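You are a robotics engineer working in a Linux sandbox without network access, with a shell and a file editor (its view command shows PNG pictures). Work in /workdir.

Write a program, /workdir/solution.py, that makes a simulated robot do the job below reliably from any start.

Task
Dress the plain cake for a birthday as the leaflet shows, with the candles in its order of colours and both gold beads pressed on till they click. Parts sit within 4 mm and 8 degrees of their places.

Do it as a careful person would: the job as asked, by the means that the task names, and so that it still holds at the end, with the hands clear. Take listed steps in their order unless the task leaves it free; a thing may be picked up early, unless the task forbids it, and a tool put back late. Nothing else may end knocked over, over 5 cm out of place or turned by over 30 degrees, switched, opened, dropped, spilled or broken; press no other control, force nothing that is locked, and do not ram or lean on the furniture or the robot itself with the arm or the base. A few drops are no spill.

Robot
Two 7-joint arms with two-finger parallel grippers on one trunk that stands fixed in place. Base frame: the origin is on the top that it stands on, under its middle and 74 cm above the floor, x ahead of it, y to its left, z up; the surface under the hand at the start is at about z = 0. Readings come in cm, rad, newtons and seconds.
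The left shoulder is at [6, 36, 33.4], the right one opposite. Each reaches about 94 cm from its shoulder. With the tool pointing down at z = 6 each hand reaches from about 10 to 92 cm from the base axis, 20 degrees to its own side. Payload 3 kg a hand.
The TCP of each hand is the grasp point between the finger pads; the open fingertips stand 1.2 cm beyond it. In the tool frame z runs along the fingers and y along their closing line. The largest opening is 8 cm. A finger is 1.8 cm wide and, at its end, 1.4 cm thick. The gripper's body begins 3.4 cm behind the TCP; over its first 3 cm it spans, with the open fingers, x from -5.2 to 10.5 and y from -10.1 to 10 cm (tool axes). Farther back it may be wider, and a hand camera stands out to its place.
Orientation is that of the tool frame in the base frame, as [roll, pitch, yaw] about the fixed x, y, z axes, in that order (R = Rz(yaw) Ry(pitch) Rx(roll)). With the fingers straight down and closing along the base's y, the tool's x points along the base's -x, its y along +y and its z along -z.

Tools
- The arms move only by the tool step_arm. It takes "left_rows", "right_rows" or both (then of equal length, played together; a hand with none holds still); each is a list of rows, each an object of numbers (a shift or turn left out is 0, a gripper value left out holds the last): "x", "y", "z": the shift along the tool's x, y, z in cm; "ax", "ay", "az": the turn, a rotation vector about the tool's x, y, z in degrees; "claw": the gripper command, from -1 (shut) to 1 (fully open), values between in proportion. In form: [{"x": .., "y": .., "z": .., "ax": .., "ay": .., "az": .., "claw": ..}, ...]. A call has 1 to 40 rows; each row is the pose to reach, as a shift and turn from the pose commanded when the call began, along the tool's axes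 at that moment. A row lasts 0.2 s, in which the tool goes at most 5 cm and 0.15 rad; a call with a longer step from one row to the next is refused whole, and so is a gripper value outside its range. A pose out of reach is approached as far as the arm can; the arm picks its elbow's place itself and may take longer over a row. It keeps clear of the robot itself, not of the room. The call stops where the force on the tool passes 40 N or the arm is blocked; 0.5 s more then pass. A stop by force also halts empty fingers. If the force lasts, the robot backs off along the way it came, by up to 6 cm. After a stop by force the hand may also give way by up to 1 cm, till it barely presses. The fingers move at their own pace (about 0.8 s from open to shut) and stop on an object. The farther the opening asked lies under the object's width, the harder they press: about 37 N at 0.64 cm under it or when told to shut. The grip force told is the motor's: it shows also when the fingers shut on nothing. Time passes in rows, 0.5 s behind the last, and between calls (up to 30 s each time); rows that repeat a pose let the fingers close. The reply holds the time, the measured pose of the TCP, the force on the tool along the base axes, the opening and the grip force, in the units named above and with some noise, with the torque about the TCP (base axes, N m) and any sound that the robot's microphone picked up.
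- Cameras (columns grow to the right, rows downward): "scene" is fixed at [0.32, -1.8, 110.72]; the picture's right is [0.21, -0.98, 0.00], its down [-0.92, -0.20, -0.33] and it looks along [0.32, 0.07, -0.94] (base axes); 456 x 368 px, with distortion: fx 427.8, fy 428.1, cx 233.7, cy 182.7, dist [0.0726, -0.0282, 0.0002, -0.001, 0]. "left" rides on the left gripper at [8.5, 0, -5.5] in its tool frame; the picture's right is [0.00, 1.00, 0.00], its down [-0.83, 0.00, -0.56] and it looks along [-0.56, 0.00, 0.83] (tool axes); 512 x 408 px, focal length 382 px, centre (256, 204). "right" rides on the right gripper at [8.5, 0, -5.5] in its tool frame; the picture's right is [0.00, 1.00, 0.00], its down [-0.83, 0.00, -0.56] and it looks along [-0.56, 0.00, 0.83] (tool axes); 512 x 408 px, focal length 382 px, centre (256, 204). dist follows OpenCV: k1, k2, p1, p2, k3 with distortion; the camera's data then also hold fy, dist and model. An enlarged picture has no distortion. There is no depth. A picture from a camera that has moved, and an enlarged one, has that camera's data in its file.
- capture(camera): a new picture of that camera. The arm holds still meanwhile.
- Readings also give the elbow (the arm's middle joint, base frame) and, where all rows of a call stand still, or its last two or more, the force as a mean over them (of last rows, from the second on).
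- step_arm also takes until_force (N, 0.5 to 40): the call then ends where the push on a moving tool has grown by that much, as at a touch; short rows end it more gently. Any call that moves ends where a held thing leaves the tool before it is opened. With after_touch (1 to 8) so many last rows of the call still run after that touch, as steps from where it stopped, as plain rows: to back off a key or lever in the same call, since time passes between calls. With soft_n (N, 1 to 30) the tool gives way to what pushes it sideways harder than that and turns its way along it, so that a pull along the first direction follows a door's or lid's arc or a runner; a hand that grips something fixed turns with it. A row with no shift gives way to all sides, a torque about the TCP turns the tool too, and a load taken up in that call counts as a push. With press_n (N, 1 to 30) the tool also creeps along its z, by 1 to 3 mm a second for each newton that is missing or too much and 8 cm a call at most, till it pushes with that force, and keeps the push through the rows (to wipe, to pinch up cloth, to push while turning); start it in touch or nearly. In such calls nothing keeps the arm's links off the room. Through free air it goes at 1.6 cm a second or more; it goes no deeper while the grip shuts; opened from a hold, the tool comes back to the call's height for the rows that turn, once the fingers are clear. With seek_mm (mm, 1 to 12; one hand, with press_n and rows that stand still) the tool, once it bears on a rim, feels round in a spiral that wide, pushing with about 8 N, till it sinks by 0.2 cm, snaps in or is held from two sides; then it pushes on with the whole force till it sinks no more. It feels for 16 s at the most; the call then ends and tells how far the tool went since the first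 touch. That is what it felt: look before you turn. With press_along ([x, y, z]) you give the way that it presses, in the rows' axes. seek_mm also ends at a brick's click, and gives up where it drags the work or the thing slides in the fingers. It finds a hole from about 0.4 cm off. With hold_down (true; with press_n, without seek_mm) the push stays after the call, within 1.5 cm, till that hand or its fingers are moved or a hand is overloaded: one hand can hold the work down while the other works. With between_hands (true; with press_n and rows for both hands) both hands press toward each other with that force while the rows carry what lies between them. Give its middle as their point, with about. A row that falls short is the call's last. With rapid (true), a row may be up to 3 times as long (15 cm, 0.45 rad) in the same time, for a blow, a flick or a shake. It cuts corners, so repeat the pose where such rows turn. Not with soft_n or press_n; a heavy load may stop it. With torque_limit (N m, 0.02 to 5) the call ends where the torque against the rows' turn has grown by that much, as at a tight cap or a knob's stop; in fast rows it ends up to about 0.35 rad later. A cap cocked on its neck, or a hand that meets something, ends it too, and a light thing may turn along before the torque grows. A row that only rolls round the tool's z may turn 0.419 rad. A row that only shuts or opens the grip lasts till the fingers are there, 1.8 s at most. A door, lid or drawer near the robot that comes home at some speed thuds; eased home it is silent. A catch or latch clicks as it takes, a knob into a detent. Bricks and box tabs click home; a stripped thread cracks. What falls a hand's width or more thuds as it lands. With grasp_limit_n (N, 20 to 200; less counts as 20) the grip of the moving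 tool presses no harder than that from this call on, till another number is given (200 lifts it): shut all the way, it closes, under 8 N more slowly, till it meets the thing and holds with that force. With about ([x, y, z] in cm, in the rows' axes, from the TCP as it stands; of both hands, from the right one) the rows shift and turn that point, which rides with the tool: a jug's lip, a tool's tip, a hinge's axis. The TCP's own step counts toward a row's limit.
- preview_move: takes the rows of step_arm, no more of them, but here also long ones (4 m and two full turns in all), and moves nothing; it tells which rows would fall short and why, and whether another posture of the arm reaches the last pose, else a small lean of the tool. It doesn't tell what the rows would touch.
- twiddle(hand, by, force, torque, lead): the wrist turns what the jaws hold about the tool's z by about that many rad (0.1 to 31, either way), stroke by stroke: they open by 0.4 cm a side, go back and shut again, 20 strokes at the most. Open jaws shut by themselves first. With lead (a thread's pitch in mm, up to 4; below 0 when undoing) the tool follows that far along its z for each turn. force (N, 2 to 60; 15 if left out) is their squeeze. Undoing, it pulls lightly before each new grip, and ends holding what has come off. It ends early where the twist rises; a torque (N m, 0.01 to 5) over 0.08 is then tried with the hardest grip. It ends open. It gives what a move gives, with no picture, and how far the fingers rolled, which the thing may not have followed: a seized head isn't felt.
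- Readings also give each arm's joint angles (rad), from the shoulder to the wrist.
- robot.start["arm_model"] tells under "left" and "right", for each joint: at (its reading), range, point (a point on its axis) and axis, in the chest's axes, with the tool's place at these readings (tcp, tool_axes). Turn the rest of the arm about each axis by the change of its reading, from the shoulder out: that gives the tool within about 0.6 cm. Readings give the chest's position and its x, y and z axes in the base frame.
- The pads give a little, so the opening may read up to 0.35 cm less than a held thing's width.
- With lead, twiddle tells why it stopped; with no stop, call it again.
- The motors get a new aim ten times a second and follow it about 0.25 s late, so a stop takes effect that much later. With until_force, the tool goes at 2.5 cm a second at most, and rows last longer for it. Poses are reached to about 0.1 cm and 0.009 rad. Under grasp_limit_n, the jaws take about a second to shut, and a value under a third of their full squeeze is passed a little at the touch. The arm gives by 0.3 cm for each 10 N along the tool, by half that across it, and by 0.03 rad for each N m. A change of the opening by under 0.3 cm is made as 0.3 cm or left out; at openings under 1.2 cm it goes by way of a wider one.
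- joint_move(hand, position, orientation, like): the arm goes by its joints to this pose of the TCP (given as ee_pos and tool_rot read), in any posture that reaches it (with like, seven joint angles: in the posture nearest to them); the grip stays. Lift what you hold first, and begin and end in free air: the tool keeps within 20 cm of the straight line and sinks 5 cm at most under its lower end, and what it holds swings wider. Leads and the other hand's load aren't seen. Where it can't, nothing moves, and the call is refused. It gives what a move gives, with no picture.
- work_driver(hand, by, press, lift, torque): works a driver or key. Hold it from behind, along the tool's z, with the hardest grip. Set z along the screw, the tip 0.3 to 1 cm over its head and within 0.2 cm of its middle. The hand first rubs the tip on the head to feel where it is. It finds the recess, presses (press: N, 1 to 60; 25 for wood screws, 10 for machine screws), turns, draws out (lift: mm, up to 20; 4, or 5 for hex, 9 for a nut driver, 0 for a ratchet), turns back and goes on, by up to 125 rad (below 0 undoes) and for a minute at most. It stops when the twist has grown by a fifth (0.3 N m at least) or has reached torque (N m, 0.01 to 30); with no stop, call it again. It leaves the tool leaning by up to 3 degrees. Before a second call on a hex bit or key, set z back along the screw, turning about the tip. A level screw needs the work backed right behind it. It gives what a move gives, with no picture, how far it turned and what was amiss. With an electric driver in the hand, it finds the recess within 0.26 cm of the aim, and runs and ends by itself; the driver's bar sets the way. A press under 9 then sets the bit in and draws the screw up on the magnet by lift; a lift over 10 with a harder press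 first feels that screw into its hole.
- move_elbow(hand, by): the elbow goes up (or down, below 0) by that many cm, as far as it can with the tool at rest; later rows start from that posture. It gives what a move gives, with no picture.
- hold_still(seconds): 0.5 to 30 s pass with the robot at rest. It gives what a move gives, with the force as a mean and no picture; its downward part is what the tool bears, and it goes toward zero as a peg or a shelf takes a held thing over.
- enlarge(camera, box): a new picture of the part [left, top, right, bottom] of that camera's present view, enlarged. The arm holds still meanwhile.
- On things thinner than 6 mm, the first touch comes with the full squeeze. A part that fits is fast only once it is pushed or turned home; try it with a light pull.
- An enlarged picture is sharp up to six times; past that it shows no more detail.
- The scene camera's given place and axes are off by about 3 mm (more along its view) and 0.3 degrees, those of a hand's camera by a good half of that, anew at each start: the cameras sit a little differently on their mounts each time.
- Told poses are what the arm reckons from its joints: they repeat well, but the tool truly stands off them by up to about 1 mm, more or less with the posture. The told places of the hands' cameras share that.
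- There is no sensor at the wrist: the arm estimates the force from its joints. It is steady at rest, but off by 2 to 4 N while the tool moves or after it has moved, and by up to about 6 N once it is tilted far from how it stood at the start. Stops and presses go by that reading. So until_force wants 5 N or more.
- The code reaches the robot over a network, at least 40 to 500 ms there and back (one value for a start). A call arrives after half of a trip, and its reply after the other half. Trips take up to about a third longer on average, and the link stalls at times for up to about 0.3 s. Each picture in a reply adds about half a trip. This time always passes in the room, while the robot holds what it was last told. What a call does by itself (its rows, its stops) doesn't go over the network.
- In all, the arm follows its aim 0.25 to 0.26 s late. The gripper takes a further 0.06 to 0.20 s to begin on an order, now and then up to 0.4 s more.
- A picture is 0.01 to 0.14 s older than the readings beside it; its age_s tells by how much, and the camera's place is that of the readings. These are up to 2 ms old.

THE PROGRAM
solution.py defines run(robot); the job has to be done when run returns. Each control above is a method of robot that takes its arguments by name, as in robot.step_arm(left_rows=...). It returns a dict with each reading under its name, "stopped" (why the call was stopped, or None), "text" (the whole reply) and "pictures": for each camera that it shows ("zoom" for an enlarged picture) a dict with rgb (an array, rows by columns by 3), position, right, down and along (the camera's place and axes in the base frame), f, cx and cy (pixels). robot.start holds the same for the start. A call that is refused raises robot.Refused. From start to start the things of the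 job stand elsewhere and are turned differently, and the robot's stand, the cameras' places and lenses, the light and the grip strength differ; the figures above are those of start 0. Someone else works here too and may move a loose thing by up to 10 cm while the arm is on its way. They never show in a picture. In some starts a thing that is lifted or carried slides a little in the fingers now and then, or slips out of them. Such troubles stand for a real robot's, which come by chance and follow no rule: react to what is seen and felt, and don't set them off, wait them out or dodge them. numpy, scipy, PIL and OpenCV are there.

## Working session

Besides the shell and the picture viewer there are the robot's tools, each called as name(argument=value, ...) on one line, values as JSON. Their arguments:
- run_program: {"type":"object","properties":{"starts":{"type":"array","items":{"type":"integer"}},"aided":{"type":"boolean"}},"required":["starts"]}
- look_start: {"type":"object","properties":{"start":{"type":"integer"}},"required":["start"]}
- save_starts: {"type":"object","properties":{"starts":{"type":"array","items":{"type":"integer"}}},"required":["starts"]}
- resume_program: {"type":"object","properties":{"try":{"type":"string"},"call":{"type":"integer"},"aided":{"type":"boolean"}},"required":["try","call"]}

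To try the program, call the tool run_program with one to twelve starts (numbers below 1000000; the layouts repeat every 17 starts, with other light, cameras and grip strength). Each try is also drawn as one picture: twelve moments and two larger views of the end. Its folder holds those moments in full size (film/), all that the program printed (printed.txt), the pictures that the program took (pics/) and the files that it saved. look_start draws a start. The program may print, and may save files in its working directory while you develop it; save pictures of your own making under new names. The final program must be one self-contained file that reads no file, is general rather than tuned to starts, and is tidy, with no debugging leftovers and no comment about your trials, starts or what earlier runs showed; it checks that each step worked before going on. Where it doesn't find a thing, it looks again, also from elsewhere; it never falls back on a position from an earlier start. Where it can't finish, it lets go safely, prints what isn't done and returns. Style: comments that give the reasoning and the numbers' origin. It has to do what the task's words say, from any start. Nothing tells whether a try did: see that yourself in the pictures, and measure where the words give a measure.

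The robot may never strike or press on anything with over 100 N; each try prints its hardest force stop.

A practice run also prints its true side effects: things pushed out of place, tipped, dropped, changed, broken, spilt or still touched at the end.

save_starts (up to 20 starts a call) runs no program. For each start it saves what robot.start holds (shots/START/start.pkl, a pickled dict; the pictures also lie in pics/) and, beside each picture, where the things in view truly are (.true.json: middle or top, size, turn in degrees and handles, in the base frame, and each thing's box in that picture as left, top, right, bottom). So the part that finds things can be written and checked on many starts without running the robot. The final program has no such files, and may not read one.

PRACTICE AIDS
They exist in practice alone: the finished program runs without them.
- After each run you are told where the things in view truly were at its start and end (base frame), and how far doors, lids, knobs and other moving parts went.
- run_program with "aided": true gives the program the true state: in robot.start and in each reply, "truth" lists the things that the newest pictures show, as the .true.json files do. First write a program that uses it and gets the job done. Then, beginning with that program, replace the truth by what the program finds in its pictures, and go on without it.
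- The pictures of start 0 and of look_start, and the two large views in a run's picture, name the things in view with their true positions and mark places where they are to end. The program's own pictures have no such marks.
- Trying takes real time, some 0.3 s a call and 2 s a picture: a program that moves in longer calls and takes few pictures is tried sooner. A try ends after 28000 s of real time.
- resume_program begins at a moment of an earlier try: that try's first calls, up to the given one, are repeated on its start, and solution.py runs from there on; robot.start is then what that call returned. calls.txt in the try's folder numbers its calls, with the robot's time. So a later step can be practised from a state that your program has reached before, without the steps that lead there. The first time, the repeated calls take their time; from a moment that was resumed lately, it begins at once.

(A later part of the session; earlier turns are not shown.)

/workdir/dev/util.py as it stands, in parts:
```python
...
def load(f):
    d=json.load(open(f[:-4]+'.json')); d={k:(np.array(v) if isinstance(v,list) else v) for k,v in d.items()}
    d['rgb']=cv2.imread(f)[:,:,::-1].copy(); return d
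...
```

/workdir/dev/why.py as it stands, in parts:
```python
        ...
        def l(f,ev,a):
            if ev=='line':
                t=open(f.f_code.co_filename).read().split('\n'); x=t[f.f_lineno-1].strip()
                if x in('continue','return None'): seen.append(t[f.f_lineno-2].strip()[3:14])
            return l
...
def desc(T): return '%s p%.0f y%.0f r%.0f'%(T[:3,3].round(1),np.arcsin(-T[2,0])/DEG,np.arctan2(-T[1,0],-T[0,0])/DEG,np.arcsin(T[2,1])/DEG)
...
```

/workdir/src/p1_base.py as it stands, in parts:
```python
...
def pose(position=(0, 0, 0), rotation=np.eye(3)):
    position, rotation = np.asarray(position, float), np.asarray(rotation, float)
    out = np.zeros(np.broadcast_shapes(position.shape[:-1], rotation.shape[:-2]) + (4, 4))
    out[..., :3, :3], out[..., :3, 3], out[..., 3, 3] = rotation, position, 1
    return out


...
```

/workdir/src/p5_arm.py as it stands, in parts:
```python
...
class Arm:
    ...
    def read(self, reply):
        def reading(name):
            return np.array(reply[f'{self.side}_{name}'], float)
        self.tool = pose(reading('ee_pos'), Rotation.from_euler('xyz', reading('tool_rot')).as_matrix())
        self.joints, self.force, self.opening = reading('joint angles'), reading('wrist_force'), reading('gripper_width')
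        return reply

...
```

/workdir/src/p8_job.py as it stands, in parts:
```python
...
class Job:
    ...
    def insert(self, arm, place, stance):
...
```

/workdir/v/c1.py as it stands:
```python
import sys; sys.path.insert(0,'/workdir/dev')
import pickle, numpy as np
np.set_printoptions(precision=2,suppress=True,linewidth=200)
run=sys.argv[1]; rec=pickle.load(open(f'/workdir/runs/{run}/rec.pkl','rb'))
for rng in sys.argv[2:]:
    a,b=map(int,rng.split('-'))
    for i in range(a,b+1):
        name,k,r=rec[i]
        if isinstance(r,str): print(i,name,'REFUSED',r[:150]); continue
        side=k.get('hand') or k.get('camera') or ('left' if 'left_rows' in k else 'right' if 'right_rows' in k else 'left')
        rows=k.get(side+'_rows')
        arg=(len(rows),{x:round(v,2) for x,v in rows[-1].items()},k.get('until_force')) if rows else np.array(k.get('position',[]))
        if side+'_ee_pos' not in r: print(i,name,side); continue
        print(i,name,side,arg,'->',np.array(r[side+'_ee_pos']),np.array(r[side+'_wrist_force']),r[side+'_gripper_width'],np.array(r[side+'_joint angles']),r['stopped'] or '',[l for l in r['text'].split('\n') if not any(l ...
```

run_program(starts=[4,21,38,0,1,3,5,6,8,12,13], aided=true)

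```text
start 4: the program ran to its end; ended at 2086 s after 1110 calls; force stops 0; side effects: none; picture: runs/038_start4/film.png
truly, at the start (base frame, cm): iced plain cake middle [22.0, -2.1, 3.8], turned -97.0 degrees; candle holder middle [28.2, 31.7, 1.9], turned 41.0 degrees; red candle middle [33.5, 22.1, 4.4], turned -90.0 degrees; candle holder middle [34.5, 42.2, 1.9], turned -125.0 degrees; yellow candle middle [33.5, 35.3, 4.4], turned -90.0 degrees; candle holder middle [28.7, 28.9, 1.9], turned -80.0 degrees; green candle middle [33.5, 17.7, 4.4], turned -90.0 degrees; blue candle middle [33.5, 26.5, 4.4], turned -90.0 degrees; purple candle middle [33.5, 30.9, 4.4], turned -90.0 degrees; banner pole middle [36.7, -28.8, 8.4], turned -88.0 degrees; banner pole middle [37.0, -38.8, 8.4], turned -88.0 degrees; birthday banner middle [22.9, -38.5, 2.3], turned -143.0 degrees; pole bead middle [27.2, -22.7, 1.7], turned -152.0 degrees; birthday cake leaflet middle [55.2, 6.5, 13.3], turned -87.0 degrees; candle board middle [29.5, 26.5, 1.6], turned -90.0 degrees; checked tea towel middle [30.7, 52.4, 2.2], its own corners [[22.4, 59.6, 0.5], [22.4, 46.3, 0.5], [38.0, 45.6, 4.0], [35.0, 59.6, 0.6]], 21% lying open
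truly, at the end (base frame, cm): iced plain cake middle [21.9, -2.2, 3.8], turned -97.0 degrees; candle holder middle [19.6, -7.9, 7.3], turned -97.0 degrees; red candle middle [20.9, 3.9, 11.4], turned 113.0 degrees; candle holder middle [16.6, -5.4, 7.3], turned -14.0 degrees; yellow candle middle [17.5, 2.1, 11.4], turned -178.0 degrees; candle holder middle [20.9, 3.9, 7.3], turned 38.0 degrees; green candle middle [15.8, -1.5, 11.4], turned -56.0 degrees; candle holder middle [15.7, -1.5, 7.3], turned -12.0 degrees; blue candle middle [16.6, -5.4, 11.4], turned 89.0 degrees; candle holder middle [17.5, 2.1, 7.3], turned -157.0 degrees; purple candle middle [19.6, -7.9, 11.4], turned 66.0 degrees; banner pole middle [26.2, 3.4, 12.7], turned -56.0 degrees; banner pole middle [24.8, -8.6, 12.7], turned -28.0 degrees; birthday banner middle [25.5, -2.6, 17.5], turned 83.0 degrees; pole bead middle [26.2, 3.4, 20.2], turned -125.0 degrees; checked tea towel middle [30.7, 52.4, 2.2], its own corners [[22.4, 59.6, 0.5], [22.4, 46.3, 0.5], [38.0, 45.6, 4.0], [35.0, 59.6, 0.6]], 21% lying open
bead on the right pole: there is no way to take the bead
bead on the right pole: the left hand fell short
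bead on the right pole: the left hand fell short
bead on the right pole: there is no way to take the bead
bead on the right pole: the left hand fell short
bead on the right pole: the left hand fell short
bead on the right pole: the left hand fell short
bead on the right pole: the left hand fell short
bead on the right pole: the left hand fell short
holder 4: there is no way to take the holder
holder 4: there is no way to take the holder
bead on the right pole: the left hand fell short
bead on the right pole: there is no way to take the bead
bead on the right pole: the left hand fell short
bead on the right pole: the left hand fell short
bead on the right pole: the left hand fell short
bead on the right pole: the left hand fell short
bead on the right pole: the left hand fell short
bead on the right pole: the left hand fell short
bead on the right pole: the left hand fell short
bead on the right pole: the left hand fell short
bead on the right pole: the left hand fell short
bead on the right pole: the left hand fell short
Not done: bead on the right pole

start 21: the program ran to its end; ended at 1692 s after 941 calls; force stops 0; side effects: none; picture: runs/038_start21/film.png
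truly, at the start (base frame, cm): iced plain cake middle [22.0, -2.1, 3.8], turned -97.0 degrees; candle holder middle [28.2, 31.7, 1.9], turned 41.0 degrees; red candle middle [33.5, 22.1, 4.4], turned -90.0 degrees; candle holder middle [34.5, 42.2, 1.9], turned -125.0 degrees; yellow candle middle [33.5, 35.3, 4.4], turned -90.0 degrees; candle holder middle [28.7, 28.9, 1.9], turned -80.0 degrees; green candle middle [33.5, 17.7, 4.4], turned -90.0 degrees; candle holder middle [18.1, 15.9, 2.7], turned -113.0 degrees; blue candle middle [33.5, 26.5, 4.4], turned -90.0 degrees; candle holder middle [29.5, 10.6, 1.9], turned 107.0 degrees; purple candle middle [33.5, 30.9, 4.4], turned -90.0 degrees; banner pole middle [36.7, -28.8, 8.4], turned -88.0 degrees; banner pole middle [37.0, -38.8, 8.4], turned -88.0 degrees; birthday banner middle [22.9, -38.5, 2.3], turned -143.0 degrees; pole bead middle [10.2, -25.2, 0.9], turned -154.0 degrees; pole bead middle [27.2, -22.7, 1.7], turned -152.0 degrees
truly, at the end (base frame, cm): iced plain cake middle [22.0, -2.0, 3.8], turned -97.0 degrees; candle holder middle [19.6, -7.7, 7.3], turned -156.0 degrees; red candle middle [20.9, 4.1, 11.4], turned 135.0 degrees; candle holder middle [16.6, -5.1, 7.3], turned -13.0 degrees; yellow candle middle [17.4, 2.3, 11.4], turned 169.0 degrees; candle holder middle [20.9, 4.1, 7.3], turned 50.0 degrees; green candle middle [15.7, -1.2, 11.4], turned -53.0 degrees; candle holder middle [15.7, -1.2, 7.3], turned -12.0 degrees; blue candle middle [16.6, -5.1, 11.4], turned -70.0 degrees; candle holder middle [17.4, 2.3, 7.3], turned 52.0 degrees; purple candle middle [19.6, -7.7, 11.4], turned 101.0 degrees; banner pole middle [26.2, 3.6, 12.7], turned -97.0 degrees; banner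 pole middle [24.8, -8.4, 12.7], turned -42.0 degrees; birthday banner middle [25.6, -2.4, 17.5], turned 83.0 degrees; pole bead middle [24.8, -8.4, 20.2], turned 175.0 degrees; pole bead middle [26.2, 3.6, 20.2], turned 165.0 degrees
bead on the left pole: the bead has moved
bead on the left pole: there is no way to take the bead
bead on the left pole: the bead is no longer where it was
bead on the right pole: the left hand fell short
bead on the right pole: the left hand fell short
bead on the right pole: the left hand fell short
bead on the right pole: the left hand fell short
bead on the right pole: the left hand fell short
holder 2: the holder has moved
holder 4: there is no way to take the holder
holder 4: there is no way to take the holder
bead on the right pole: the left hand fell short
bead on the right pole: the left hand fell short
The cake is dressed.

start 38: the program ran to its end; ended at 1654 s after 881 calls; force stops 0; side effects: none; picture: runs/038_start38/film.png
truly, at the start (base frame, cm): iced plain cake middle [22.0, -2.1, 3.8], turned -97.0 degrees; candle holder middle [28.2, 31.7, 1.9], turned 41.0 degrees; red candle middle [33.5, 22.1, 4.4], turned -90.0 degrees; candle holder middle [34.5, 42.2, 1.9], turned -125.0 degrees; yellow candle middle [33.5, 35.3, 4.4], turned -90.0 degrees; candle holder middle [28.7, 28.9, 1.9], turned -80.0 degrees; green candle middle [33.5, 17.7, 4.4], turned -90.0 degrees; candle holder middle [18.1, 15.9, 2.7], turned -113.0 degrees; blue candle middle [33.5, 26.5, 4.4], turned -90.0 degrees; candle holder middle [29.5, 10.6, 1.9], turned 107.0 degrees; purple candle middle [33.5, 30.9, 4.4], turned -90.0 degrees; banner pole middle [36.7, -28.8, 8.4], turned -88.0 degrees; banner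 pole middle [37.0, -38.8, 8.4], turned -88.0 degrees; birthday banner middle [22.9, -38.5, 2.3], turned -143.0 degrees; pole bead middle [10.2, -25.2, 0.9], turned -154.0 degrees; pole bead middle [27.2, -22.7, 1.7], turned -152.0 degrees
truly, at the end (base frame, cm): iced plain cake middle [21.9, -2.1, 3.8], turned -97.0 degrees; candle holder middle [19.5, -7.8, 7.3], turned -101.0 degrees; red candle middle [21.0, 4.0, 11.4], turned 110.0 degrees; candle holder middle [20.9, 4.0, 7.3], turned 61.0 degrees; yellow candle middle [17.5, 2.2, 11.4], turned -153.0 degrees; candle holder middle [16.5, -5.2, 7.3], turned 67.0 degrees; green candle middle [15.7, -1.4, 11.4], turned -49.0 degrees; candle holder middle [15.7, -1.4, 7.3], turned 110.0 degrees; blue candle middle [16.5, -5.3, 11.4], turned -54.0 degrees; candle holder middle [17.5, 2.2, 7.3], turned 29.0 degrees; purple candle middle [19.6, -7.8, 11.4], turned 89.0 degrees; banner pole middle [26.2, 3.5, 12.7], turned -100.0 degrees; banner pole middle [24.8, -8.5, 12.7], turned -38.0 degrees; birthday banner middle [25.4, -2.5, 17.5], turned 83.0 degrees; pole bead middle [24.8, -8.5, 20.2], turned 167.0 degrees; pole bead middle [26.2, 3.5, 20.2], turned -152.0 degrees
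bead on the right pole: there is no way to take the bead
bead on the right pole: the left hand fell short
bead on the right pole: the left hand fell short
bead on the right pole: the left hand fell short
bead on the right pole: the left hand fell short
bead on the right pole: the left hand fell short
holder 4: there is no way to take the holder
The cake is dressed.

start 0: the program ran to its end; ended at 1440 s after 880 calls; force stops 0; side effects: none; picture: runs/038_start0/film.png
truly, at the start (base frame, cm): iced plain cake middle [33.9, 4.0, 3.8], turned -179.0 degrees; candle holder middle [42.9, 35.9, 1.9], turned -160.0 degrees; red candle middle [38.5, 27.1, 4.4], turned -90.0 degrees; candle holder middle [45.7, 39.6, 2.7], turned -57.0 degrees; yellow candle middle [38.5, 40.3, 4.4], turned -90.0 degrees; candle holder middle [29.2, 48.9, 1.9], turned -16.0 degrees; green candle middle [38.5, 22.7, 4.4], turned -90.0 degrees; candle holder middle [32.0, 24.9, 1.9], turned 97.0 degrees; blue candle middle [38.5, 31.5, 4.4], turned -90.0 degrees; candle holder middle [46.3, 23.3, 2.7], turned -150.0 degrees; purple candle middle [38.5, 35.9, 4.4], turned -90.0 degrees; banner pole middle [43.3, -19.6, 8.4], turned -83.0 degrees; banner pole middle [44.6, -29.6, 8.4], turned -83.0 degrees; birthday banner middle [31.2, -35.1, 2.3], turned 15.0 degrees; pole bead middle [20.5, -20.1, 0.9], turned 62.0 degrees; pole bead middle [46.7, -39.4, 0.9], turned 80.0 degrees
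truly, at the end (base frame, cm): iced plain cake middle [34.0, 4.2, 3.8], turned -179.0 degrees; candle holder middle [28.0, 5.9, 7.3], turned 48.0 degrees; red candle middle [39.8, 6.0, 11.4], turned 22.0 degrees; candle holder middle [30.2, 9.2, 7.3], turned -168.0 degrees; yellow candle middle [37.6, 9.2, 11.4], turned -73.0 degrees; candle holder middle [39.8, 6.0, 7.3], turned 132.0 degrees; green candle middle [33.9, 10.4, 11.4], turned -110.0 degrees; candle holder middle [33.9, 10.4, 7.3], turned 38.0 degrees; blue candle middle [30.1, 9.2, 11.4], turned -156.0 degrees; candle holder middle [37.6, 9.2, 7.3], turned -89.0 degrees; purple candle middle [27.9, 5.9, 11.4], turned -30.0 degrees; banner pole middle [40.0, 0.7, 12.7], turned -55.0 degrees; banner pole middle [28.0, 0.5, 12.7], turned -58.0 degrees; birthday banner middle [34.1, 0.6, 17.5], turned -179.0 degrees; pole bead middle [40.0, 0.7, 20.2], turned 155.0 degrees; pole bead middle [28.0, 0.5, 20.2], turned 15.0 degrees
bead on the left pole: the bead has moved
bead on the left pole: the bead is no longer where it was
holder 3: it did not go in
holder 3: it did not go in
holder 4: there is no way to take the holder
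holder 1: the right hand fell short
yellow candle: it did not go in
red candle: it is not seen to sit right
The cake is dressed.

start 1: the program ran to its end; ended at 1096 s after 724 calls; force stops 0; side effects: none; picture: runs/038_start1/film.png
truly, at the start (base frame, cm): iced plain cake middle [37.4, -10.2, 3.8], turned -90.0 degrees; candle holder middle [44.9, 19.7, 1.9], turned 161.0 degrees; red candle middle [38.5, 12.1, 4.4], turned -90.0 degrees; candle holder middle [43.3, 15.6, 1.9], turned 86.0 degrees; yellow candle middle [38.5, 25.3, 4.4], turned -90.0 degrees; candle holder middle [32.8, 32.5, 1.9], turned -162.0 degrees; green candle middle [38.5, 7.7, 4.4], turned -90.0 degrees; candle holder middle [44.6, 5.0, 2.7], turned -25.0 degrees; blue candle middle [38.5, 16.5, 4.4], turned -90.0 degrees; candle holder middle [23.8, 28.3, 1.9], turned 77.0 degrees; purple candle middle [38.5, 20.9, 4.4], turned -90.0 degrees; banner pole middle [42.6, -34.7, 8.4], turned -85.0 degrees; banner pole middle [43.4, -44.7, 8.4], turned -85.0 degrees; birthday banner middle [38.5, -43.6, 2.3], turned 81.0 degrees; pole bead middle [20.7, -34.8, 0.9], turned 128.0 degrees; pole bead middle [42.6, -27.7, 1.7], turned 139.0 degrees
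truly, at the end (base frame, cm): iced plain cake middle [37.3, -10.2, 3.8], turned -90.0 degrees; candle holder middle [35.5, -16.2, 7.3], turned 148.0 degrees; red candle middle [35.6, -4.3, 11.4], turned 88.0 degrees; candle holder middle [32.3, -6.5, 7.3], turned 102.0 degrees; yellow candle middle [32.3, -6.5, 11.4], turned 1.0 degrees; candle holder middle [35.6, -4.3, 7.3], turned 25.0 degrees; green candle middle [31.0, -10.2, 11.4], turned -11.0 degrees; candle holder middle [31.0, -10.2, 7.3], turned -48.0 degrees; blue candle middle [32.3, -13.9, 11.4], turned -38.0 degrees; candle holder middle [32.3, -13.9, 7.3], turned 4.0 degrees; purple candle middle [35.6, -16.2, 11.4], turned 95.0 degrees; banner pole middle [40.9, -4.3, 12.7], turned -134.0 degrees; banner pole middle [40.9, -16.2, 12.7], turned -39.0 degrees; birthday banner middle [40.9, -10.2, 17.5], turned 90.0 degrees; pole bead middle [40.9, -16.2, 20.2], turned 160.0 degrees; pole bead middle [40.9, -4.3, 20.2], turned -153.0 degrees
holder 4: there is no way to take the holder
The cake is dressed.

start 3: the program ran to its end; ended at 1025 s after 669 calls; force stops 0; side effects: none; picture: runs/038_start3/film.png
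truly, at the start (base frame, cm): iced plain cake middle [35.5, 8.5, 3.8], turned -90.0 degrees; candle holder middle [44.8, 36.8, 2.7], turned -28.0 degrees; red candle middle [41.1, 32.4, 4.4], turned -90.0 degrees; candle holder middle [46.3, 41.9, 2.7], turned 109.0 degrees; yellow candle middle [41.1, 45.6, 4.4], turned -90.0 degrees; candle holder middle [37.9, 43.6, 2.7], turned -80.0 degrees; green candle middle [41.1, 28.0, 4.4], turned -90.0 degrees; candle holder middle [24.4, 32.0, 1.9], turned 81.0 degrees; blue candle middle [41.1, 36.8, 4.4], turned -90.0 degrees; candle holder middle [20.0, 23.6, 1.9], turned 66.0 degrees; purple candle middle [41.1, 41.2, 4.4], turned -90.0 degrees; banner pole middle [41.5, -15.5, 8.4], turned -93.0 degrees; banner pole middle [41.0, -25.5, 8.4], turned -93.0 degrees; birthday banner middle [30.4, -20.6, 2.3], turned 25.0 degrees; pole bead middle [21.9, -6.0, 0.9], turned 118.0 degrees; pole bead middle [35.1, -32.2, 1.7], turned 100.0 degrees
truly, at the end (base frame, cm): iced plain cake middle [35.3, 8.5, 3.8], turned -90.0 degrees; candle holder middle [30.4, 4.7, 7.3], turned -171.0 degrees; red candle middle [33.6, 14.4, 11.4], turned 63.0 degrees; candle holder middle [33.6, 2.5, 7.3], turned 92.0 degrees; yellow candle middle [30.4, 12.2, 11.4], turned -117.0 degrees; candle holder middle [33.6, 14.5, 7.3], turned -122.0 degrees; green candle middle [29.1, 8.5, 11.4], turned 0.0 degrees; candle holder middle [30.4, 12.2, 7.3], turned -114.0 degrees; blue candle middle [30.4, 4.7, 11.4], turned -37.0 degrees; candle holder middle [29.1, 8.5, 7.3], turned 177.0 degrees; purple candle middle [33.6, 2.5, 11.4], turned 62.0 degrees; banner pole middle [39.0, 14.5, 12.7], turned -60.0 degrees; banner pole middle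 [39.0, 2.4, 12.7], turned -122.0 degrees; birthday banner middle [38.9, 8.5, 17.5], turned 90.0 degrees; pole bead middle [39.0, 14.5, 20.2], turned -134.0 degrees; pole bead middle [39.0, 2.5, 20.2], turned -135.0 degrees
left pole: the right hand needs a new plan
holder 5: the holder has moved
holder 5: the holder is no longer where it was
green candle: the candle slipped out of the hand
The cake is dressed.

start 5: the program ran to its end; ended at 1004 s after 677 calls; force stops 0; side effects: none; picture: runs/038_start5/film.png
truly, at the start (base frame, cm): iced plain cake middle [37.1, -3.1, 3.8], turned 178.0 degrees; candle holder middle [46.2, 35.9, 2.7], turned -174.0 degrees; red candle middle [38.5, 22.1, 4.4], turned -90.0 degrees; candle holder middle [45.1, 31.6, 1.9], turned -135.0 degrees; yellow candle middle [38.5, 35.3, 4.4], turned -90.0 degrees; candle holder middle [33.9, 27.3, 2.7], turned -133.0 degrees; green candle middle [38.5, 17.7, 4.4], turned -90.0 degrees; candle holder middle [22.6, 16.5, 2.7], turned -134.0 degrees; blue candle middle [38.5, 26.5, 4.4], turned -90.0 degrees; candle holder middle [35.9, 12.3, 1.1], turned 122.0 degrees; purple candle middle [38.5, 30.9, 4.4], turned -90.0 degrees; banner pole middle [41.5, -24.5, 8.4], turned -90.0 degrees; banner pole middle [41.5, -34.5, 8.4], turned -90.0 degrees; birthday banner middle [44.3, -43.6, 1.5], turned 16.0 degrees; pole bead middle [24.3, -24.5, 1.7], turned -109.0 degrees; pole bead middle [26.7, -37.7, 1.7], turned 105.0 degrees
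truly, at the end (base frame, cm): iced plain cake middle [37.0, -3.0, 3.8], turned 178.0 degrees; candle holder middle [43.1, -1.4, 7.3], turned -146.0 degrees; red candle middle [43.1, -1.4, 11.4], turned 0.0 degrees; candle holder middle [33.5, 2.1, 7.3], turned 76.0 degrees; yellow candle middle [41.0, 1.8, 11.4], turned -108.0 degrees; candle holder middle [41.0, 1.8, 7.3], turned -59.0 degrees; green candle middle [37.2, 3.2, 11.4], turned -145.0 degrees; candle holder middle [37.2, 3.2, 7.3], turned -70.0 degrees; blue candle middle [33.4, 2.1, 11.4], turned -142.0 degrees; candle holder middle [31.1, -1.0, 7.3], turned 19.0 degrees; purple candle middle [31.1, -1.0, 11.4], turned 8.0 degrees; banner pole middle [43.0, -6.7, 12.7], turned -100.0 degrees; banner pole middle [30.9, -6.4, 12.7], turned -42.0 degrees; birthday banner middle [36.9, -6.5, 17.5], turned -1.0 degrees; pole bead middle [43.0, -6.7, 20.2], turned -122.0 degrees; pole bead middle [30.9, -6.4, 20.2], turned -162.0 degrees
bead on the right pole: the bead is not to be seen in the hand
holder 3: there is no way to take the holder
The cake is dressed.

start 6: the program ran to its end; ended at 1338 s after 793 calls; force stops 0; side effects: none; picture: runs/038_start6/film.png
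truly, at the start (base frame, cm): iced plain cake middle [28.5, -1.4, 3.8], turned 11.0 degrees; candle holder middle [32.3, 28.8, 1.9], turned 30.0 degrees; red candle middle [38.5, 22.1, 4.4], turned -90.0 degrees; candle holder middle [35.0, 41.5, 1.9], turned -74.0 degrees; yellow candle middle [38.5, 35.3, 4.4], turned -90.0 degrees; candle holder middle [45.6, 37.8, 1.9], turned 62.0 degrees; green candle middle [38.5, 17.7, 4.4], turned -90.0 degrees; candle holder middle [44.0, 26.1, 1.9], turned 2.0 degrees; blue candle middle [38.5, 26.5, 4.4], turned -90.0 degrees; candle holder middle [24.6, 43.9, 1.9], turned 10.0 degrees; purple candle middle [38.5, 30.9, 4.4], turned -90.0 degrees; banner pole middle [45.1, -27.2, 8.4], turned -95.0 degrees; banner pole middle [44.3, -37.2, 8.4], turned -95.0 degrees; birthday banner middle [30.4, -42.0, 2.3], turned -176.0 degrees; pole bead middle [14.3, -20.6, 0.9], turned 105.0 degrees; pole bead middle [26.4, -30.9, 1.7], turned 44.0 degrees
truly, at the end (base frame, cm): iced plain cake middle [28.5, -1.6, 3.8], turned 11.0 degrees; candle holder middle [29.6, -7.6, 7.3], turned -109.0 degrees; red candle middle [23.0, -4.3, 11.4], turned -146.0 degrees; candle holder middle [23.0, -4.3, 7.3], turned 87.0 degrees; yellow candle middle [25.8, -7.2, 11.4], turned 176.0 degrees; candle holder middle [33.1, -5.7, 7.3], turned 53.0 degrees; green candle middle [29.6, -7.7, 11.4], turned -120.0 degrees; candle holder middle [25.8, -7.1, 7.3], turned -141.0 degrees; blue candle middle [33.0, -5.7, 11.4], turned -118.0 degrees; candle holder middle [34.7, -2.1, 7.3], turned -123.0 degrees; purple candle middle [34.6, -2.1, 11.4], turned -143.0 degrees; banner pole middle [21.9, 0.9, 12.7], turned -43.0 degrees; banner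 pole middle [33.7, 3.1, 12.7], turned -125.0 degrees; birthday banner middle [27.8, 2.0, 17.5], turned -170.0 degrees; pole bead middle [21.9, 0.9, 20.2], turned 31.0 degrees; pole bead middle [33.8, 3.1, 20.2], turned 35.0 degrees
holder 3: there is no way to take the holder
holder 3: there is no way to take the holder
The cake is dressed.

start 8: the program ran to its end; ended at 1058 s after 658 calls; force stops 0; side effects: none; picture: runs/038_start8/film.png
truly, at the start (base frame, cm): iced plain cake middle [35.0, -0.5, 3.8], turned -87.0 degrees; candle holder middle [44.5, 37.7, 2.7], turned -85.0 degrees; red candle middle [38.5, 22.1, 4.4], turned -90.0 degrees; candle holder middle [45.2, 32.3, 2.7], turned -33.0 degrees; yellow candle middle [38.5, 35.3, 4.4], turned -90.0 degrees; candle holder middle [33.1, 32.1, 1.9], turned -107.0 degrees; green candle middle [38.5, 17.7, 4.4], turned -90.0 degrees; candle holder middle [24.2, 33.8, 2.7], turned 135.0 degrees; blue candle middle [38.5, 26.5, 4.4], turned -90.0 degrees; candle holder middle [21.6, 17.3, 1.9], turned 46.0 degrees; purple candle middle [38.5, 30.9, 4.4], turned -90.0 degrees; banner pole middle [43.2, -26.6, 8.4], turned -90.0 degrees; banner pole middle [43.2, -36.6, 8.4], turned -90.0 degrees; birthday banner middle [28.1, -31.1, 2.3], turned 144.0 degrees; pole bead middle [27.1, -19.6, 1.7], turned -164.0 degrees; pole bead middle [38.4, -42.1, 1.7], turned -4.0 degrees
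truly, at the end (base frame, cm): iced plain cake middle [34.9, -0.4, 3.8], turned -86.0 degrees; candle holder middle [33.6, -6.5, 7.3], turned 168.0 degrees; red candle middle [32.8, 5.4, 11.4], turned 111.0 degrees; candle holder middle [32.8, 5.4, 7.3], turned 114.0 degrees; yellow candle middle [29.8, 3.0, 11.4], turned 82.0 degrees; candle holder middle [29.7, 3.0, 7.3], turned -42.0 degrees; green candle middle [28.7, -0.8, 11.4], turned -27.0 degrees; candle holder middle [30.2, -4.4, 7.3], turned -1.0 degrees; blue candle middle [30.2, -4.4, 11.4], turned -48.0 degrees; candle holder middle [28.7, -0.8, 7.3], turned -93.0 degrees; purple candle middle [33.6, -6.4, 11.4], turned 65.0 degrees; banner pole middle [38.1, 5.8, 12.7], turned -101.0 degrees; banner pole middle [38.9, -6.2, 12.7], turned -38.0 degrees; birthday banner middle [38.5, -0.2, 17.5], turned -86.0 degrees; pole bead middle [38.1, 5.8, 20.2], turned -143.0 degrees; pole bead middle [38.9, -6.2, 20.2], turned 83.0 degrees
bead on the left pole: the bead has moved
bead on the left pole: the bead is no longer where it was
The cake is dressed.

start 12: the program ran to its end; ended at 1098 s after 683 calls; force stops 0; side effects: none; picture: runs/038_start12/film.png
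truly, at the start (base frame, cm): iced plain cake middle [36.2, -0.2, 3.8], turned -87.0 degrees; candle holder middle [28.9, 39.9, 1.9], turned 141.0 degrees; red candle middle [39.5, 23.5, 4.4], turned -84.0 degrees; candle holder middle [32.0, 36.1, 1.9], turned 36.0 degrees; yellow candle middle [38.2, 36.7, 4.4], turned -84.0 degrees; candle holder middle [34.4, 39.7, 2.7], turned 124.0 degrees; green candle middle [40.0, 19.1, 4.4], turned -84.0 degrees; candle holder middle [25.0, 31.0, 2.7], turned -9.0 degrees; blue candle middle [39.1, 27.9, 4.4], turned -84.0 degrees; candle holder middle [33.2, 24.1, 1.9], turned 7.0 degrees; purple candle middle [38.6, 32.3, 4.4], turned -84.0 degrees; banner pole middle [43.6, -24.4, 8.4], turned -91.0 degrees; banner pole middle [43.4, -34.4, 8.4], turned -91.0 degrees; birthday banner middle [37.0, -36.8, 2.3], turned 103.0 degrees; pole bead middle [21.5, -24.7, 0.9], turned 11.0 degrees; pole bead middle [28.0, -37.4, 1.7], turned -171.0 degrees
truly, at the end (base frame, cm): iced plain cake middle [36.0, -0.2, 3.8], turned -87.0 degrees; candle holder middle [34.0, 5.7, 7.3], turned 51.0 degrees; red candle middle [34.0, 5.7, 11.4], turned 108.0 degrees; candle holder middle [34.6, -6.2, 7.3], turned -174.0 degrees; yellow candle middle [30.8, 3.3, 11.4], turned 77.0 degrees; candle holder middle [30.8, 3.3, 7.3], turned -73.0 degrees; green candle middle [29.8, -0.4, 11.4], turned -31.0 degrees; candle holder middle [29.8, -0.5, 7.3], turned 177.0 degrees; blue candle middle [31.2, -4.1, 11.4], turned -41.0 degrees; candle holder middle [31.2, -4.2, 7.3], turned 102.0 degrees; purple candle middle [34.6, -6.2, 11.4], turned 93.0 degrees; banner pole middle [39.3, 6.0, 12.7], turned -126.0 degrees; banner pole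 middle [39.9, -6.0, 12.7], turned -122.0 degrees; birthday banner middle [39.5, 0.0, 17.5], turned 93.0 degrees; pole bead middle [39.3, 6.0, 20.2], turned -53.0 degrees; pole bead middle [39.9, -6.0, 20.2], turned -110.0 degrees
holder 3: there is no way to take the holder
holder 2: there is no way to take the holder
The cake is dressed.

start 13: the program ran to its end; ended at 1073 s after 706 calls; force stops 0; side effects: none; picture: runs/038_start13/film.png
truly, at the start (base frame, cm): iced plain cake middle [35.7, -0.8, 3.8], turned -90.0 degrees; banner pole middle [43.1, -26.0, 8.4], turned -102.0 degrees; banner pole middle [41.1, -35.8, 8.4], turned -102.0 degrees; birthday banner middle [36.8, -30.2, 2.3], turned -90.0 degrees; birthday cake leaflet middle [61.1, -1.3, 13.3], turned -90.0 degrees; candle board middle [34.7, 26.0, 1.6], turned -87.0 degrees; banner board middle [35.3, -29.5, 1.6], turned -102.0 degrees
truly, at the end (base frame, cm): iced plain cake middle [35.6, -0.7, 3.8], turned -90.0 degrees; candle holder middle [33.8, -6.7, 7.3], turned -26.0 degrees; red candle middle [33.8, 5.3, 11.4], turned 90.0 degrees; candle holder middle [33.8, 5.3, 7.3], turned 75.0 degrees; yellow candle middle [30.6, 3.0, 11.4], turned 85.0 degrees; candle holder middle [30.6, -4.4, 7.3], turned 22.0 degrees; green candle middle [29.3, -0.7, 11.4], turned -25.0 degrees; candle holder middle [30.6, 3.0, 7.3], turned -52.0 degrees; blue candle middle [30.6, -4.4, 11.4], turned -35.0 degrees; candle holder middle [29.3, -0.7, 7.3], turned 39.0 degrees; purple candle middle [33.8, -6.7, 11.4], turned 71.0 degrees; banner pole middle [39.2, 5.3, 12.7], turned -124.0 degrees; banner pole middle [39.1, -6.8, 12.7], turned -142.0 degrees;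 birthday banner middle [39.2, -0.7, 17.5], turned -90.0 degrees; pole bead middle [39.2, 5.3, 20.2], turned 16.0 degrees; pole bead middle [39.1, -6.8, 20.2], turned 148.0 degrees
bead on the left pole: its place is not where it was
bead on the right pole: the bead has moved
bead on the right pole: the bead has moved
The cake is dressed.
```

```bash
cd /workdir; for r in 038_start4 038_start21 038_start38; do echo == $r; grep -e STOPPED -e 'picking ->' -e TROUBLE -e '=====' -e shut_on -e lay_down runs/$r/log.txt | sed 's/  */ /g' | awk '/bead on the right/{p=1} /===== holder/{p=0} p' | cut -c1-170 | head -34; done
```

```text
== 038_start4
 232 341 47 fill ===== bead on the right pole
 240 353 51 picking -> None
 240 353 51 TROUBLE in pick there is no way to take the bead
 246 360 52 picking -> None
 252 383 64 TROUBLE in pick the left hand fell short
 259 393 66 picking -> None
 265 416 79 TROUBLE in pick the left hand fell short
 272 426 81 picking -> None
 272 426 94 TROUBLE in pick there is no way to take the bead
 278 446 96 picking -> None
 284 469 109 TROUBLE in pick the left hand fell short
 291 479 111 picking -> None
 297 501 124 TROUBLE in pick the left hand fell short
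 304 511 126 picking -> None
 310 534 139 TROUBLE in pick the left hand fell short
 317 544 141 picking -> None
 323 566 154 TROUBLE in pick the left hand fell short
 330 576 155 picking -> None
 335 596 168 TROUBLE in pick the left hand fell short
 857 1514 275 fill ===== bead on the right pole
 867 1537 280 picking -> None
 873 1558 294 TROUBLE in pick the left hand fell short
 881 1573 296 picking -> None
 881 1573 309 TROUBLE in pick there is no way to take the bead
 889 1601 312 picking -> None
 895 1623 325 TROUBLE in pick the left hand fell short
 903 1639 328 picking -> None
 909 1661 342 TROUBLE in pick the left hand fell short
 919 1677 344 picking -> None
 924 1699 358 TROUBLE in pick the left hand fell short
 932 1714 361 picking -> None
 938 1736 375 TROUBLE in pick the left hand fell short
 947 1750 377 picking -> None
 953 1771 390 TROUBLE in pick the left hand fell short
== 038_start21
 235 358 54 fill ===== bead on the right pole
 246 382 58 picking -> None
 252 404 71 TROUBLE in pick the left hand fell short
 260 418 73 picking -> None
 266 440 86 TROUBLE in pick the left hand fell short
 273 452 88 picking -> None
 279 475 101 TROUBLE in pick the left hand fell short
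 286 485 103 picking -> None
 292 508 116 TROUBLE in pick the left hand fell short
 300 519 118 picking -> None
 305 540 132 TROUBLE in pick the left hand fell short
 812 1431 224 fill ===== bead on the right pole
 821 1449 227 picking -> None
 827 1471 240 TROUBLE in pick the left hand fell short
 838 1493 243 picking -> None
 844 1514 256 TROUBLE in pick the left hand fell short
 854 1531 259 picking -> None
 862 1558 272 shut_on -> 1.54 of 1.71
 865 1563 272 lay_down left [49.3 39.6 1.7] p34 y-113
 881 1600 276 picking -> left [49.1 38.9 1.6] p0 y-38 held [-0. 0. 1.55] a0 rise [0. 0. 3.5]
 889 1612 276 shut_on -> 1.54 of 1.71
== 038_start38
 225 358 49 fill ===== bead on the right pole
 232 370 52 picking -> None
 232 370 52 TROUBLE in pick there is no way to take the bead
 238 378 54 picking -> None
 244 402 67 TROUBLE in pick the left hand fell short
 252 413 69 picking -> None
 261 443 82 TROUBLE in pick the left hand fell short
 268 453 84 picking -> None
 276 481 98 TROUBLE in pick the left hand fell short
 285 494 100 picking -> None
 292 520 114 TROUBLE in pick the left hand fell short
 299 530 116 picking -> None
 306 556 130 TROUBLE in pick the left hand fell short
 794 1484 217 fill ===== bead on the right pole
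 802 1503 221 picking -> None
 810 1530 235 shut_on -> 1.53 of 1.69
 813 1536 235 lay_down left [49.3 39.6 1.8] p33 y-113
 829 1574 239 picking -> left [49. 38.9 1.6] p0 y-51 held [-0. 0. 1.55] a0 rise [0. 0. 3.5]
 837 1586 239 shut_on -> 1.55 of 1.71
```

```bash
cd /workdir; cat > v/k3.py <<'E'
import sys; sys.path.insert(0,'/workdir/dev')
from why import *
for r in ('038_start4','038_start21','038_start38'):
    rec=pickle.load(open('runs/%s/rec.pkl'%r,'rb')); print('==',r)
    log=open('runs/%s/log.txt'%r).read().split('\n')
    ns=[int(l.split()[0]) for l in log if 'TROUBLE in pick the left hand fell short' in l]
    for n in ns:
        for k in range(n-4,n+1):
            name,a,rep=rec[k]
            if name=='step_arm' and 'until_force' in a:
                T=pose(rep['left_ee_pos'],Rotation.from_euler('xyz',rep['left_tool_rot']).as_matrix()); row=a['left_rows'][-1]
                t=[l for l in rep['text'].split('\n') if any(w in l for w in('short','meet','reach','stop'))]
                if t: print(k,desc(T),np.round(rep['left_joint angles'],2),np.round(rep['right_joint angles'][:1],1),' '.join(t)[:150])
E
python3 v/k3.py | cut -c1-290 | head -40; python3 v/c1.py 038_start4 247-252 | cut -c1-330
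```

```text
== 038_start4
251 [  9.4 -22.5   9.9] p33 y-140 r-0 [ 0.93  0.51  0.57  2.2   0.87  0.3  -1.86] [0.8] left hand out of reach, approached as far as the arm can: row 2 (row 2: the arm would meet the robot's body; short by 1.0 cm and 0.0 rad)
264 [  9.2 -22.3   9.7] p31 y-139 r-0 [ 1.04  0.49  0.46  2.2   0.91  0.32 -1.86] [0.8] left hand out of reach, approached as far as the arm can: row 2 (row 2: the arm would meet the robot's body; short by 0.7 cm and 0.0 rad)
283 [  8.8 -22.1  10.8] p34 y-137 r-0 [ 1.06  0.45  0.45  2.22  1.07  0.32 -1.95] [0.8] left hand out of reach, approached as far as the arm can: row 2 (row 2: the arm would meet the robot's body; short by 1.8 cm and 0.0 rad)
296 [  8.9 -22.3  10.9] p34 y-137 r1 [ 0.92  0.48  0.6   2.23  1.02  0.24 -1.94] [0.8] left hand out of reach, approached as far as the arm can: row 2 (row 2: the arm would meet the robot's body; short by 1.8 cm and 0.0 rad)
309 [  9.4 -22.4  10. ] p33 y-139 r0 [ 1.08  0.48  0.42  2.19  1.01  0.34 -1.94] [0.8] left hand out of reach, approached as far as the arm can: row 2 (row 2: the arm would meet the robot's body; short by 1.0 cm and 0.0 rad)
322 [  8.6 -22.2  11.6] p35 y-136 r0 [ 0.92  0.47  0.6   2.23  1.03  0.27 -1.93] [0.8] left hand out of reach, approached as far as the arm can: row 1 (row 1: the arm would meet the robot's body; short by 0.4 cm and 0.0 rad)
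334 [  8.6 -22.1  12.1] p36 y-136 r-0 [ 0.91  0.45  0.61  2.24  1.04  0.29 -1.94] [0.8] left hand out of reach, approached as far as the arm can: row 1 (row 1: the arm would meet the robot's body; short by 0.8 cm and 0.0 rad)
872 [  9.1 -22.3  10.6] p34 y-137 r-1 [ 1.06  0.46  0.44  2.2   1.06  0.35 -1.95] [0.8] left hand out of reach, approached as far as the arm can: row 2 (row 2: the arm would meet the robot's body; short by 1.6 cm and 0.0 rad)
894 [  9.9 -22.8   9.8] p34 y-142 r-0 [ 1.32  0.46  0.14  2.15  1.13  0.49 -2.05] [0.8] left hand out of reach, approached as far as the arm can: row 2 (row 2: the arm would meet the robot's body; short by 1.0 cm and 0.0 rad)
908 [  9.4 -22.6  10.2] p34 y-139 r-0 [ 1.11  0.47  0.38  2.18  1.08  0.37 -1.98] [0.8] left hand out of reach, approached as far as the arm can: row 2 (row 2: the arm would meet the robot's body; short by 1.2 cm and 0.0 rad)
923 [  9.5 -22.6   9.3] p32 y-138 r-0 [ 1.15  0.48  0.35  2.18  1.04  0.34 -1.94] [0.8] left hand out of reach, approached as far as the arm can: row 3 (row 3: the arm would meet the robot's body; short by 2.1 cm and 0.0 rad)
937 [  9.1 -22.4  10.2] p34 y-136 r-2 [ 1.03  0.48  0.48  2.2   1.01  0.33 -1.91] [0.8] left hand out of reach, approached as far as the arm can: row 2 (row 2: the arm would meet the robot's body; short by 1.1 cm and 0.0 rad)
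952 [  9.3 -22.4  10.1] p33 y-139 r0 [ 1.08  0.47  0.42  2.19  1.01  0.34 -1.94] [0.8] left hand out of reach, approached as far as the arm can: row 2 (row 2: the arm would meet the robot's body; short by 1.1 cm and 0.0 rad)
996 [  8.6 -22.1  11.2] p34 y-136 r-1 [ 1.02  0.45  0.51  2.22  1.04  0.3  -1.91] [0.8] left hand out of reach, approached as far as the arm can: row 2 (row 2: the arm would meet the robot's body; short by 2.1 cm and 0.0 rad)
1018 [  8.9 -22.8   9.5] p34 y-133 r-1 [ 1.03  0.51  0.5   2.19  1.1   0.26 -1.94] [0.8] left hand out of reach, approached as far as the arm can: row 2 (row 2: the arm would meet the robot's body; short by 0.8 cm and 0.0 rad)
1038 [  9.3 -22.6  10.3] p34 y-138 r-0 [ 1.    0.48  0.5   2.2   1.02  0.32 -1.95] [0.8] left hand out of reach, approached as far as the arm can: row 2 (row 2: the arm would meet the robot's body; short by 1.3 cm and 0.0 rad)
1059 [  9.2 -22.4  10.6] p34 y-138 r0 [ 1.09  0.46  0.42  2.2   1.06  0.35 -1.96] [0.8] left hand out of reach, approached as far as the arm can: row 2 (row 2: the arm would meet the robot's body; short by 1.6 cm and 0.0 rad)
1081 [  8.8 -22.3  10.6] p34 y-136 r-0 [ 1.03  0.47  0.49  2.21  1.07  0.3  -1.95] [0.8] left hand out of reach, approached as far as the arm can: row 2 (row 2: the arm would meet the robot's body; short by 1.5 cm and 0.0 rad)
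== 038_start21
251 [  9.5 -22.8   9.5] p34 y-138 r-0 [ 1.01  0.51  0.48  2.18  1.    0.31 -1.94] [0.8] left hand out of reach, approached as far as the arm can: row 2 (row 2: the arm would meet the robot's body; short by 0.8 cm and 0.0 rad)
265 [  9.  -22.4  10.5] p34 y-138 r0 [ 0.99  0.48  0.53  2.21  1.01  0.29 -1.93] [0.8] left hand out of reach, approached as far as the arm can: row 2 (row 2: the arm would meet the robot's body; short by 1.4 cm and 0.0 rad)
278 [  8.8 -22.1  11.1] p35 y-137 r-2 [ 1.01  0.45  0.49  2.22  1.03  0.35 -1.92] [0.8] left hand out of reach, approached as far as the arm can: row 2 (row 2: the arm would meet the robot's body; short by 1.9 cm and 0.0 rad)
291 [  9.2 -22.5  10.2] p34 y-138 r0 [ 0.96  0.5   0.55  2.21  1.    0.28 -1.93] [0.8] left hand out of reach, approached as far as the arm can: row 2 (row 2: the arm would meet the robot's body; short by 1.3 cm and 0.0 rad)
304 [  9.4 -22.4  10.2] p33 y-140 r0 [ 0.99  0.49  0.51  2.2   0.92  0.32 -1.89] [0.8] left hand out of reach, approached as far as the arm can: row 2 (row 2: the arm would meet the robot's body; short by 1.2 cm and 0.0 rad)
826 [  9.2 -22.7  10.1] p34 y-137 r1 [ 1.06  0.48  0.45  2.19  1.1   0.29 -1.99] [0.8] left hand out of reach, approached as far as the arm can: row 2 (row 2: the arm would meet the robot's body; short by 1.4 cm and 0.0 rad)
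843 [  9.6 -22.8   9.4] p33 y-137 r0 [ 1.07  0.5   0.44  2.18  1.04  0.31 -1.95] [0.8] left hand out of reach, approached as far as the arm can: row 2 (row 2: the arm would meet the robot's body; short by 0.7 cm and 0.0 rad)
== 038_start38
243 [  9.2 -22.4  10.6] p34 y-138 r-0 [ 0.93  0.49  0.57  2.21  0.95  0.3  -1.9 ] [0.8] left hand out of reach, approached as far as the arm can: row 2 (row 2: the arm would meet the robot's body; short by 1.4 cm and 0.0 rad)
259 [ 11.  -24.8   3.5] p34 y-117 r0 [ 0.79  0.86  0.79  2.11  0.92 -0.2  -1.75] [0.8] left hand out of reach, approached as far as the arm can: row 3 (row 3: the arm would meet the robot's body; short by 1.8 cm and 0.0 rad)
275 [  9.  -22.3  10.7] p34 y-137 r-1 [ 1.    0.47  0.5   2.21  1.01  0.34 -1.92] [0.8] left hand out of reach, approached as far as the arm can: row 2 (row 2: the arm would meet the robot's body; short by 1.6 cm and 0.0 rad)
291 [  9.6 -22.6   9.5] p31 y-140 r-0 [ 0.98  0.51  0.52  2.2   0.85  0.29 -1.83] [0.8] left hand out of reach, approached as far as the arm can: row 2 (row 2: the arm would meet the robot's body; short by 0.5 cm and 0.0 rad)
305 [  9.8 -22.7   9.7] p33 y-141 r-0 [ 0.92  0.52  0.57  2.19  0.84  0.31 -1.85] [0.8] left hand out of reach, approached as far as the arm can: row 2 (row 2: the arm would meet the robot's body; short by 0.7 cm and 0.0 rad)
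247 joint_move left [  9.66 -21.78  12.73] -> [  9.61 -21.75  12.69] [ 2.2  3.2 -1. ] 2.43 [ 0.92  0.42  0.57  2.24  0.87  0.35 -1.83]  []
248 hold_still left [] -> [  9.63 -21.74  12.68] [ 2.1  3.1 -1. ] 2.43 [ 0.92  0.42  0.57  2.24  0.87  0.35 -1.83]  []
249 step_arm left (2, {'claw': 0.64}, None) -> [  9.67 -21.8   12.74] [ 0.9  2.  -0.9] 6.59 [ 0.91  0.42  0.58  2.24  0.89  0.34 -1.85]  ["left joints allow a turn about the tool's z of: [0.175, -1.571]"]
250 enlarge left
251 step_arm left (4, {'x': 2.0, 'y': 0.9, 'z': 5.36, 'ax': 0.41, 'ay': 0.12, 'az': -0.08}, 10) -> [  9.4  -22.5    9.93] [1.8 2.  0.9] 6.59 [ 0.93  0.51  0.57  2.2   0.87  0.29 -1.86]  ["left hand out of reach, approached as far as the arm can: row 2 (row 2: the arm would meet the robot's body; short by 1.0 cm and 0.0 rad)", "l
252 step_arm left (3, {'x': -0.94, 'y': -0.5, 'z': -2.72, 'ax': 0.0, 'ay': 0.0, 'az': 0.0}, None) -> [  9.69 -21.63  12.72] [ 0.1  0.7 -0.5] 6.59 [ 0.9   0.42  0.58  2.25  0.87  0.35 -1.83]  ["left joints allow a turn about the tool's z of: [0.175, -1.571]"]
```

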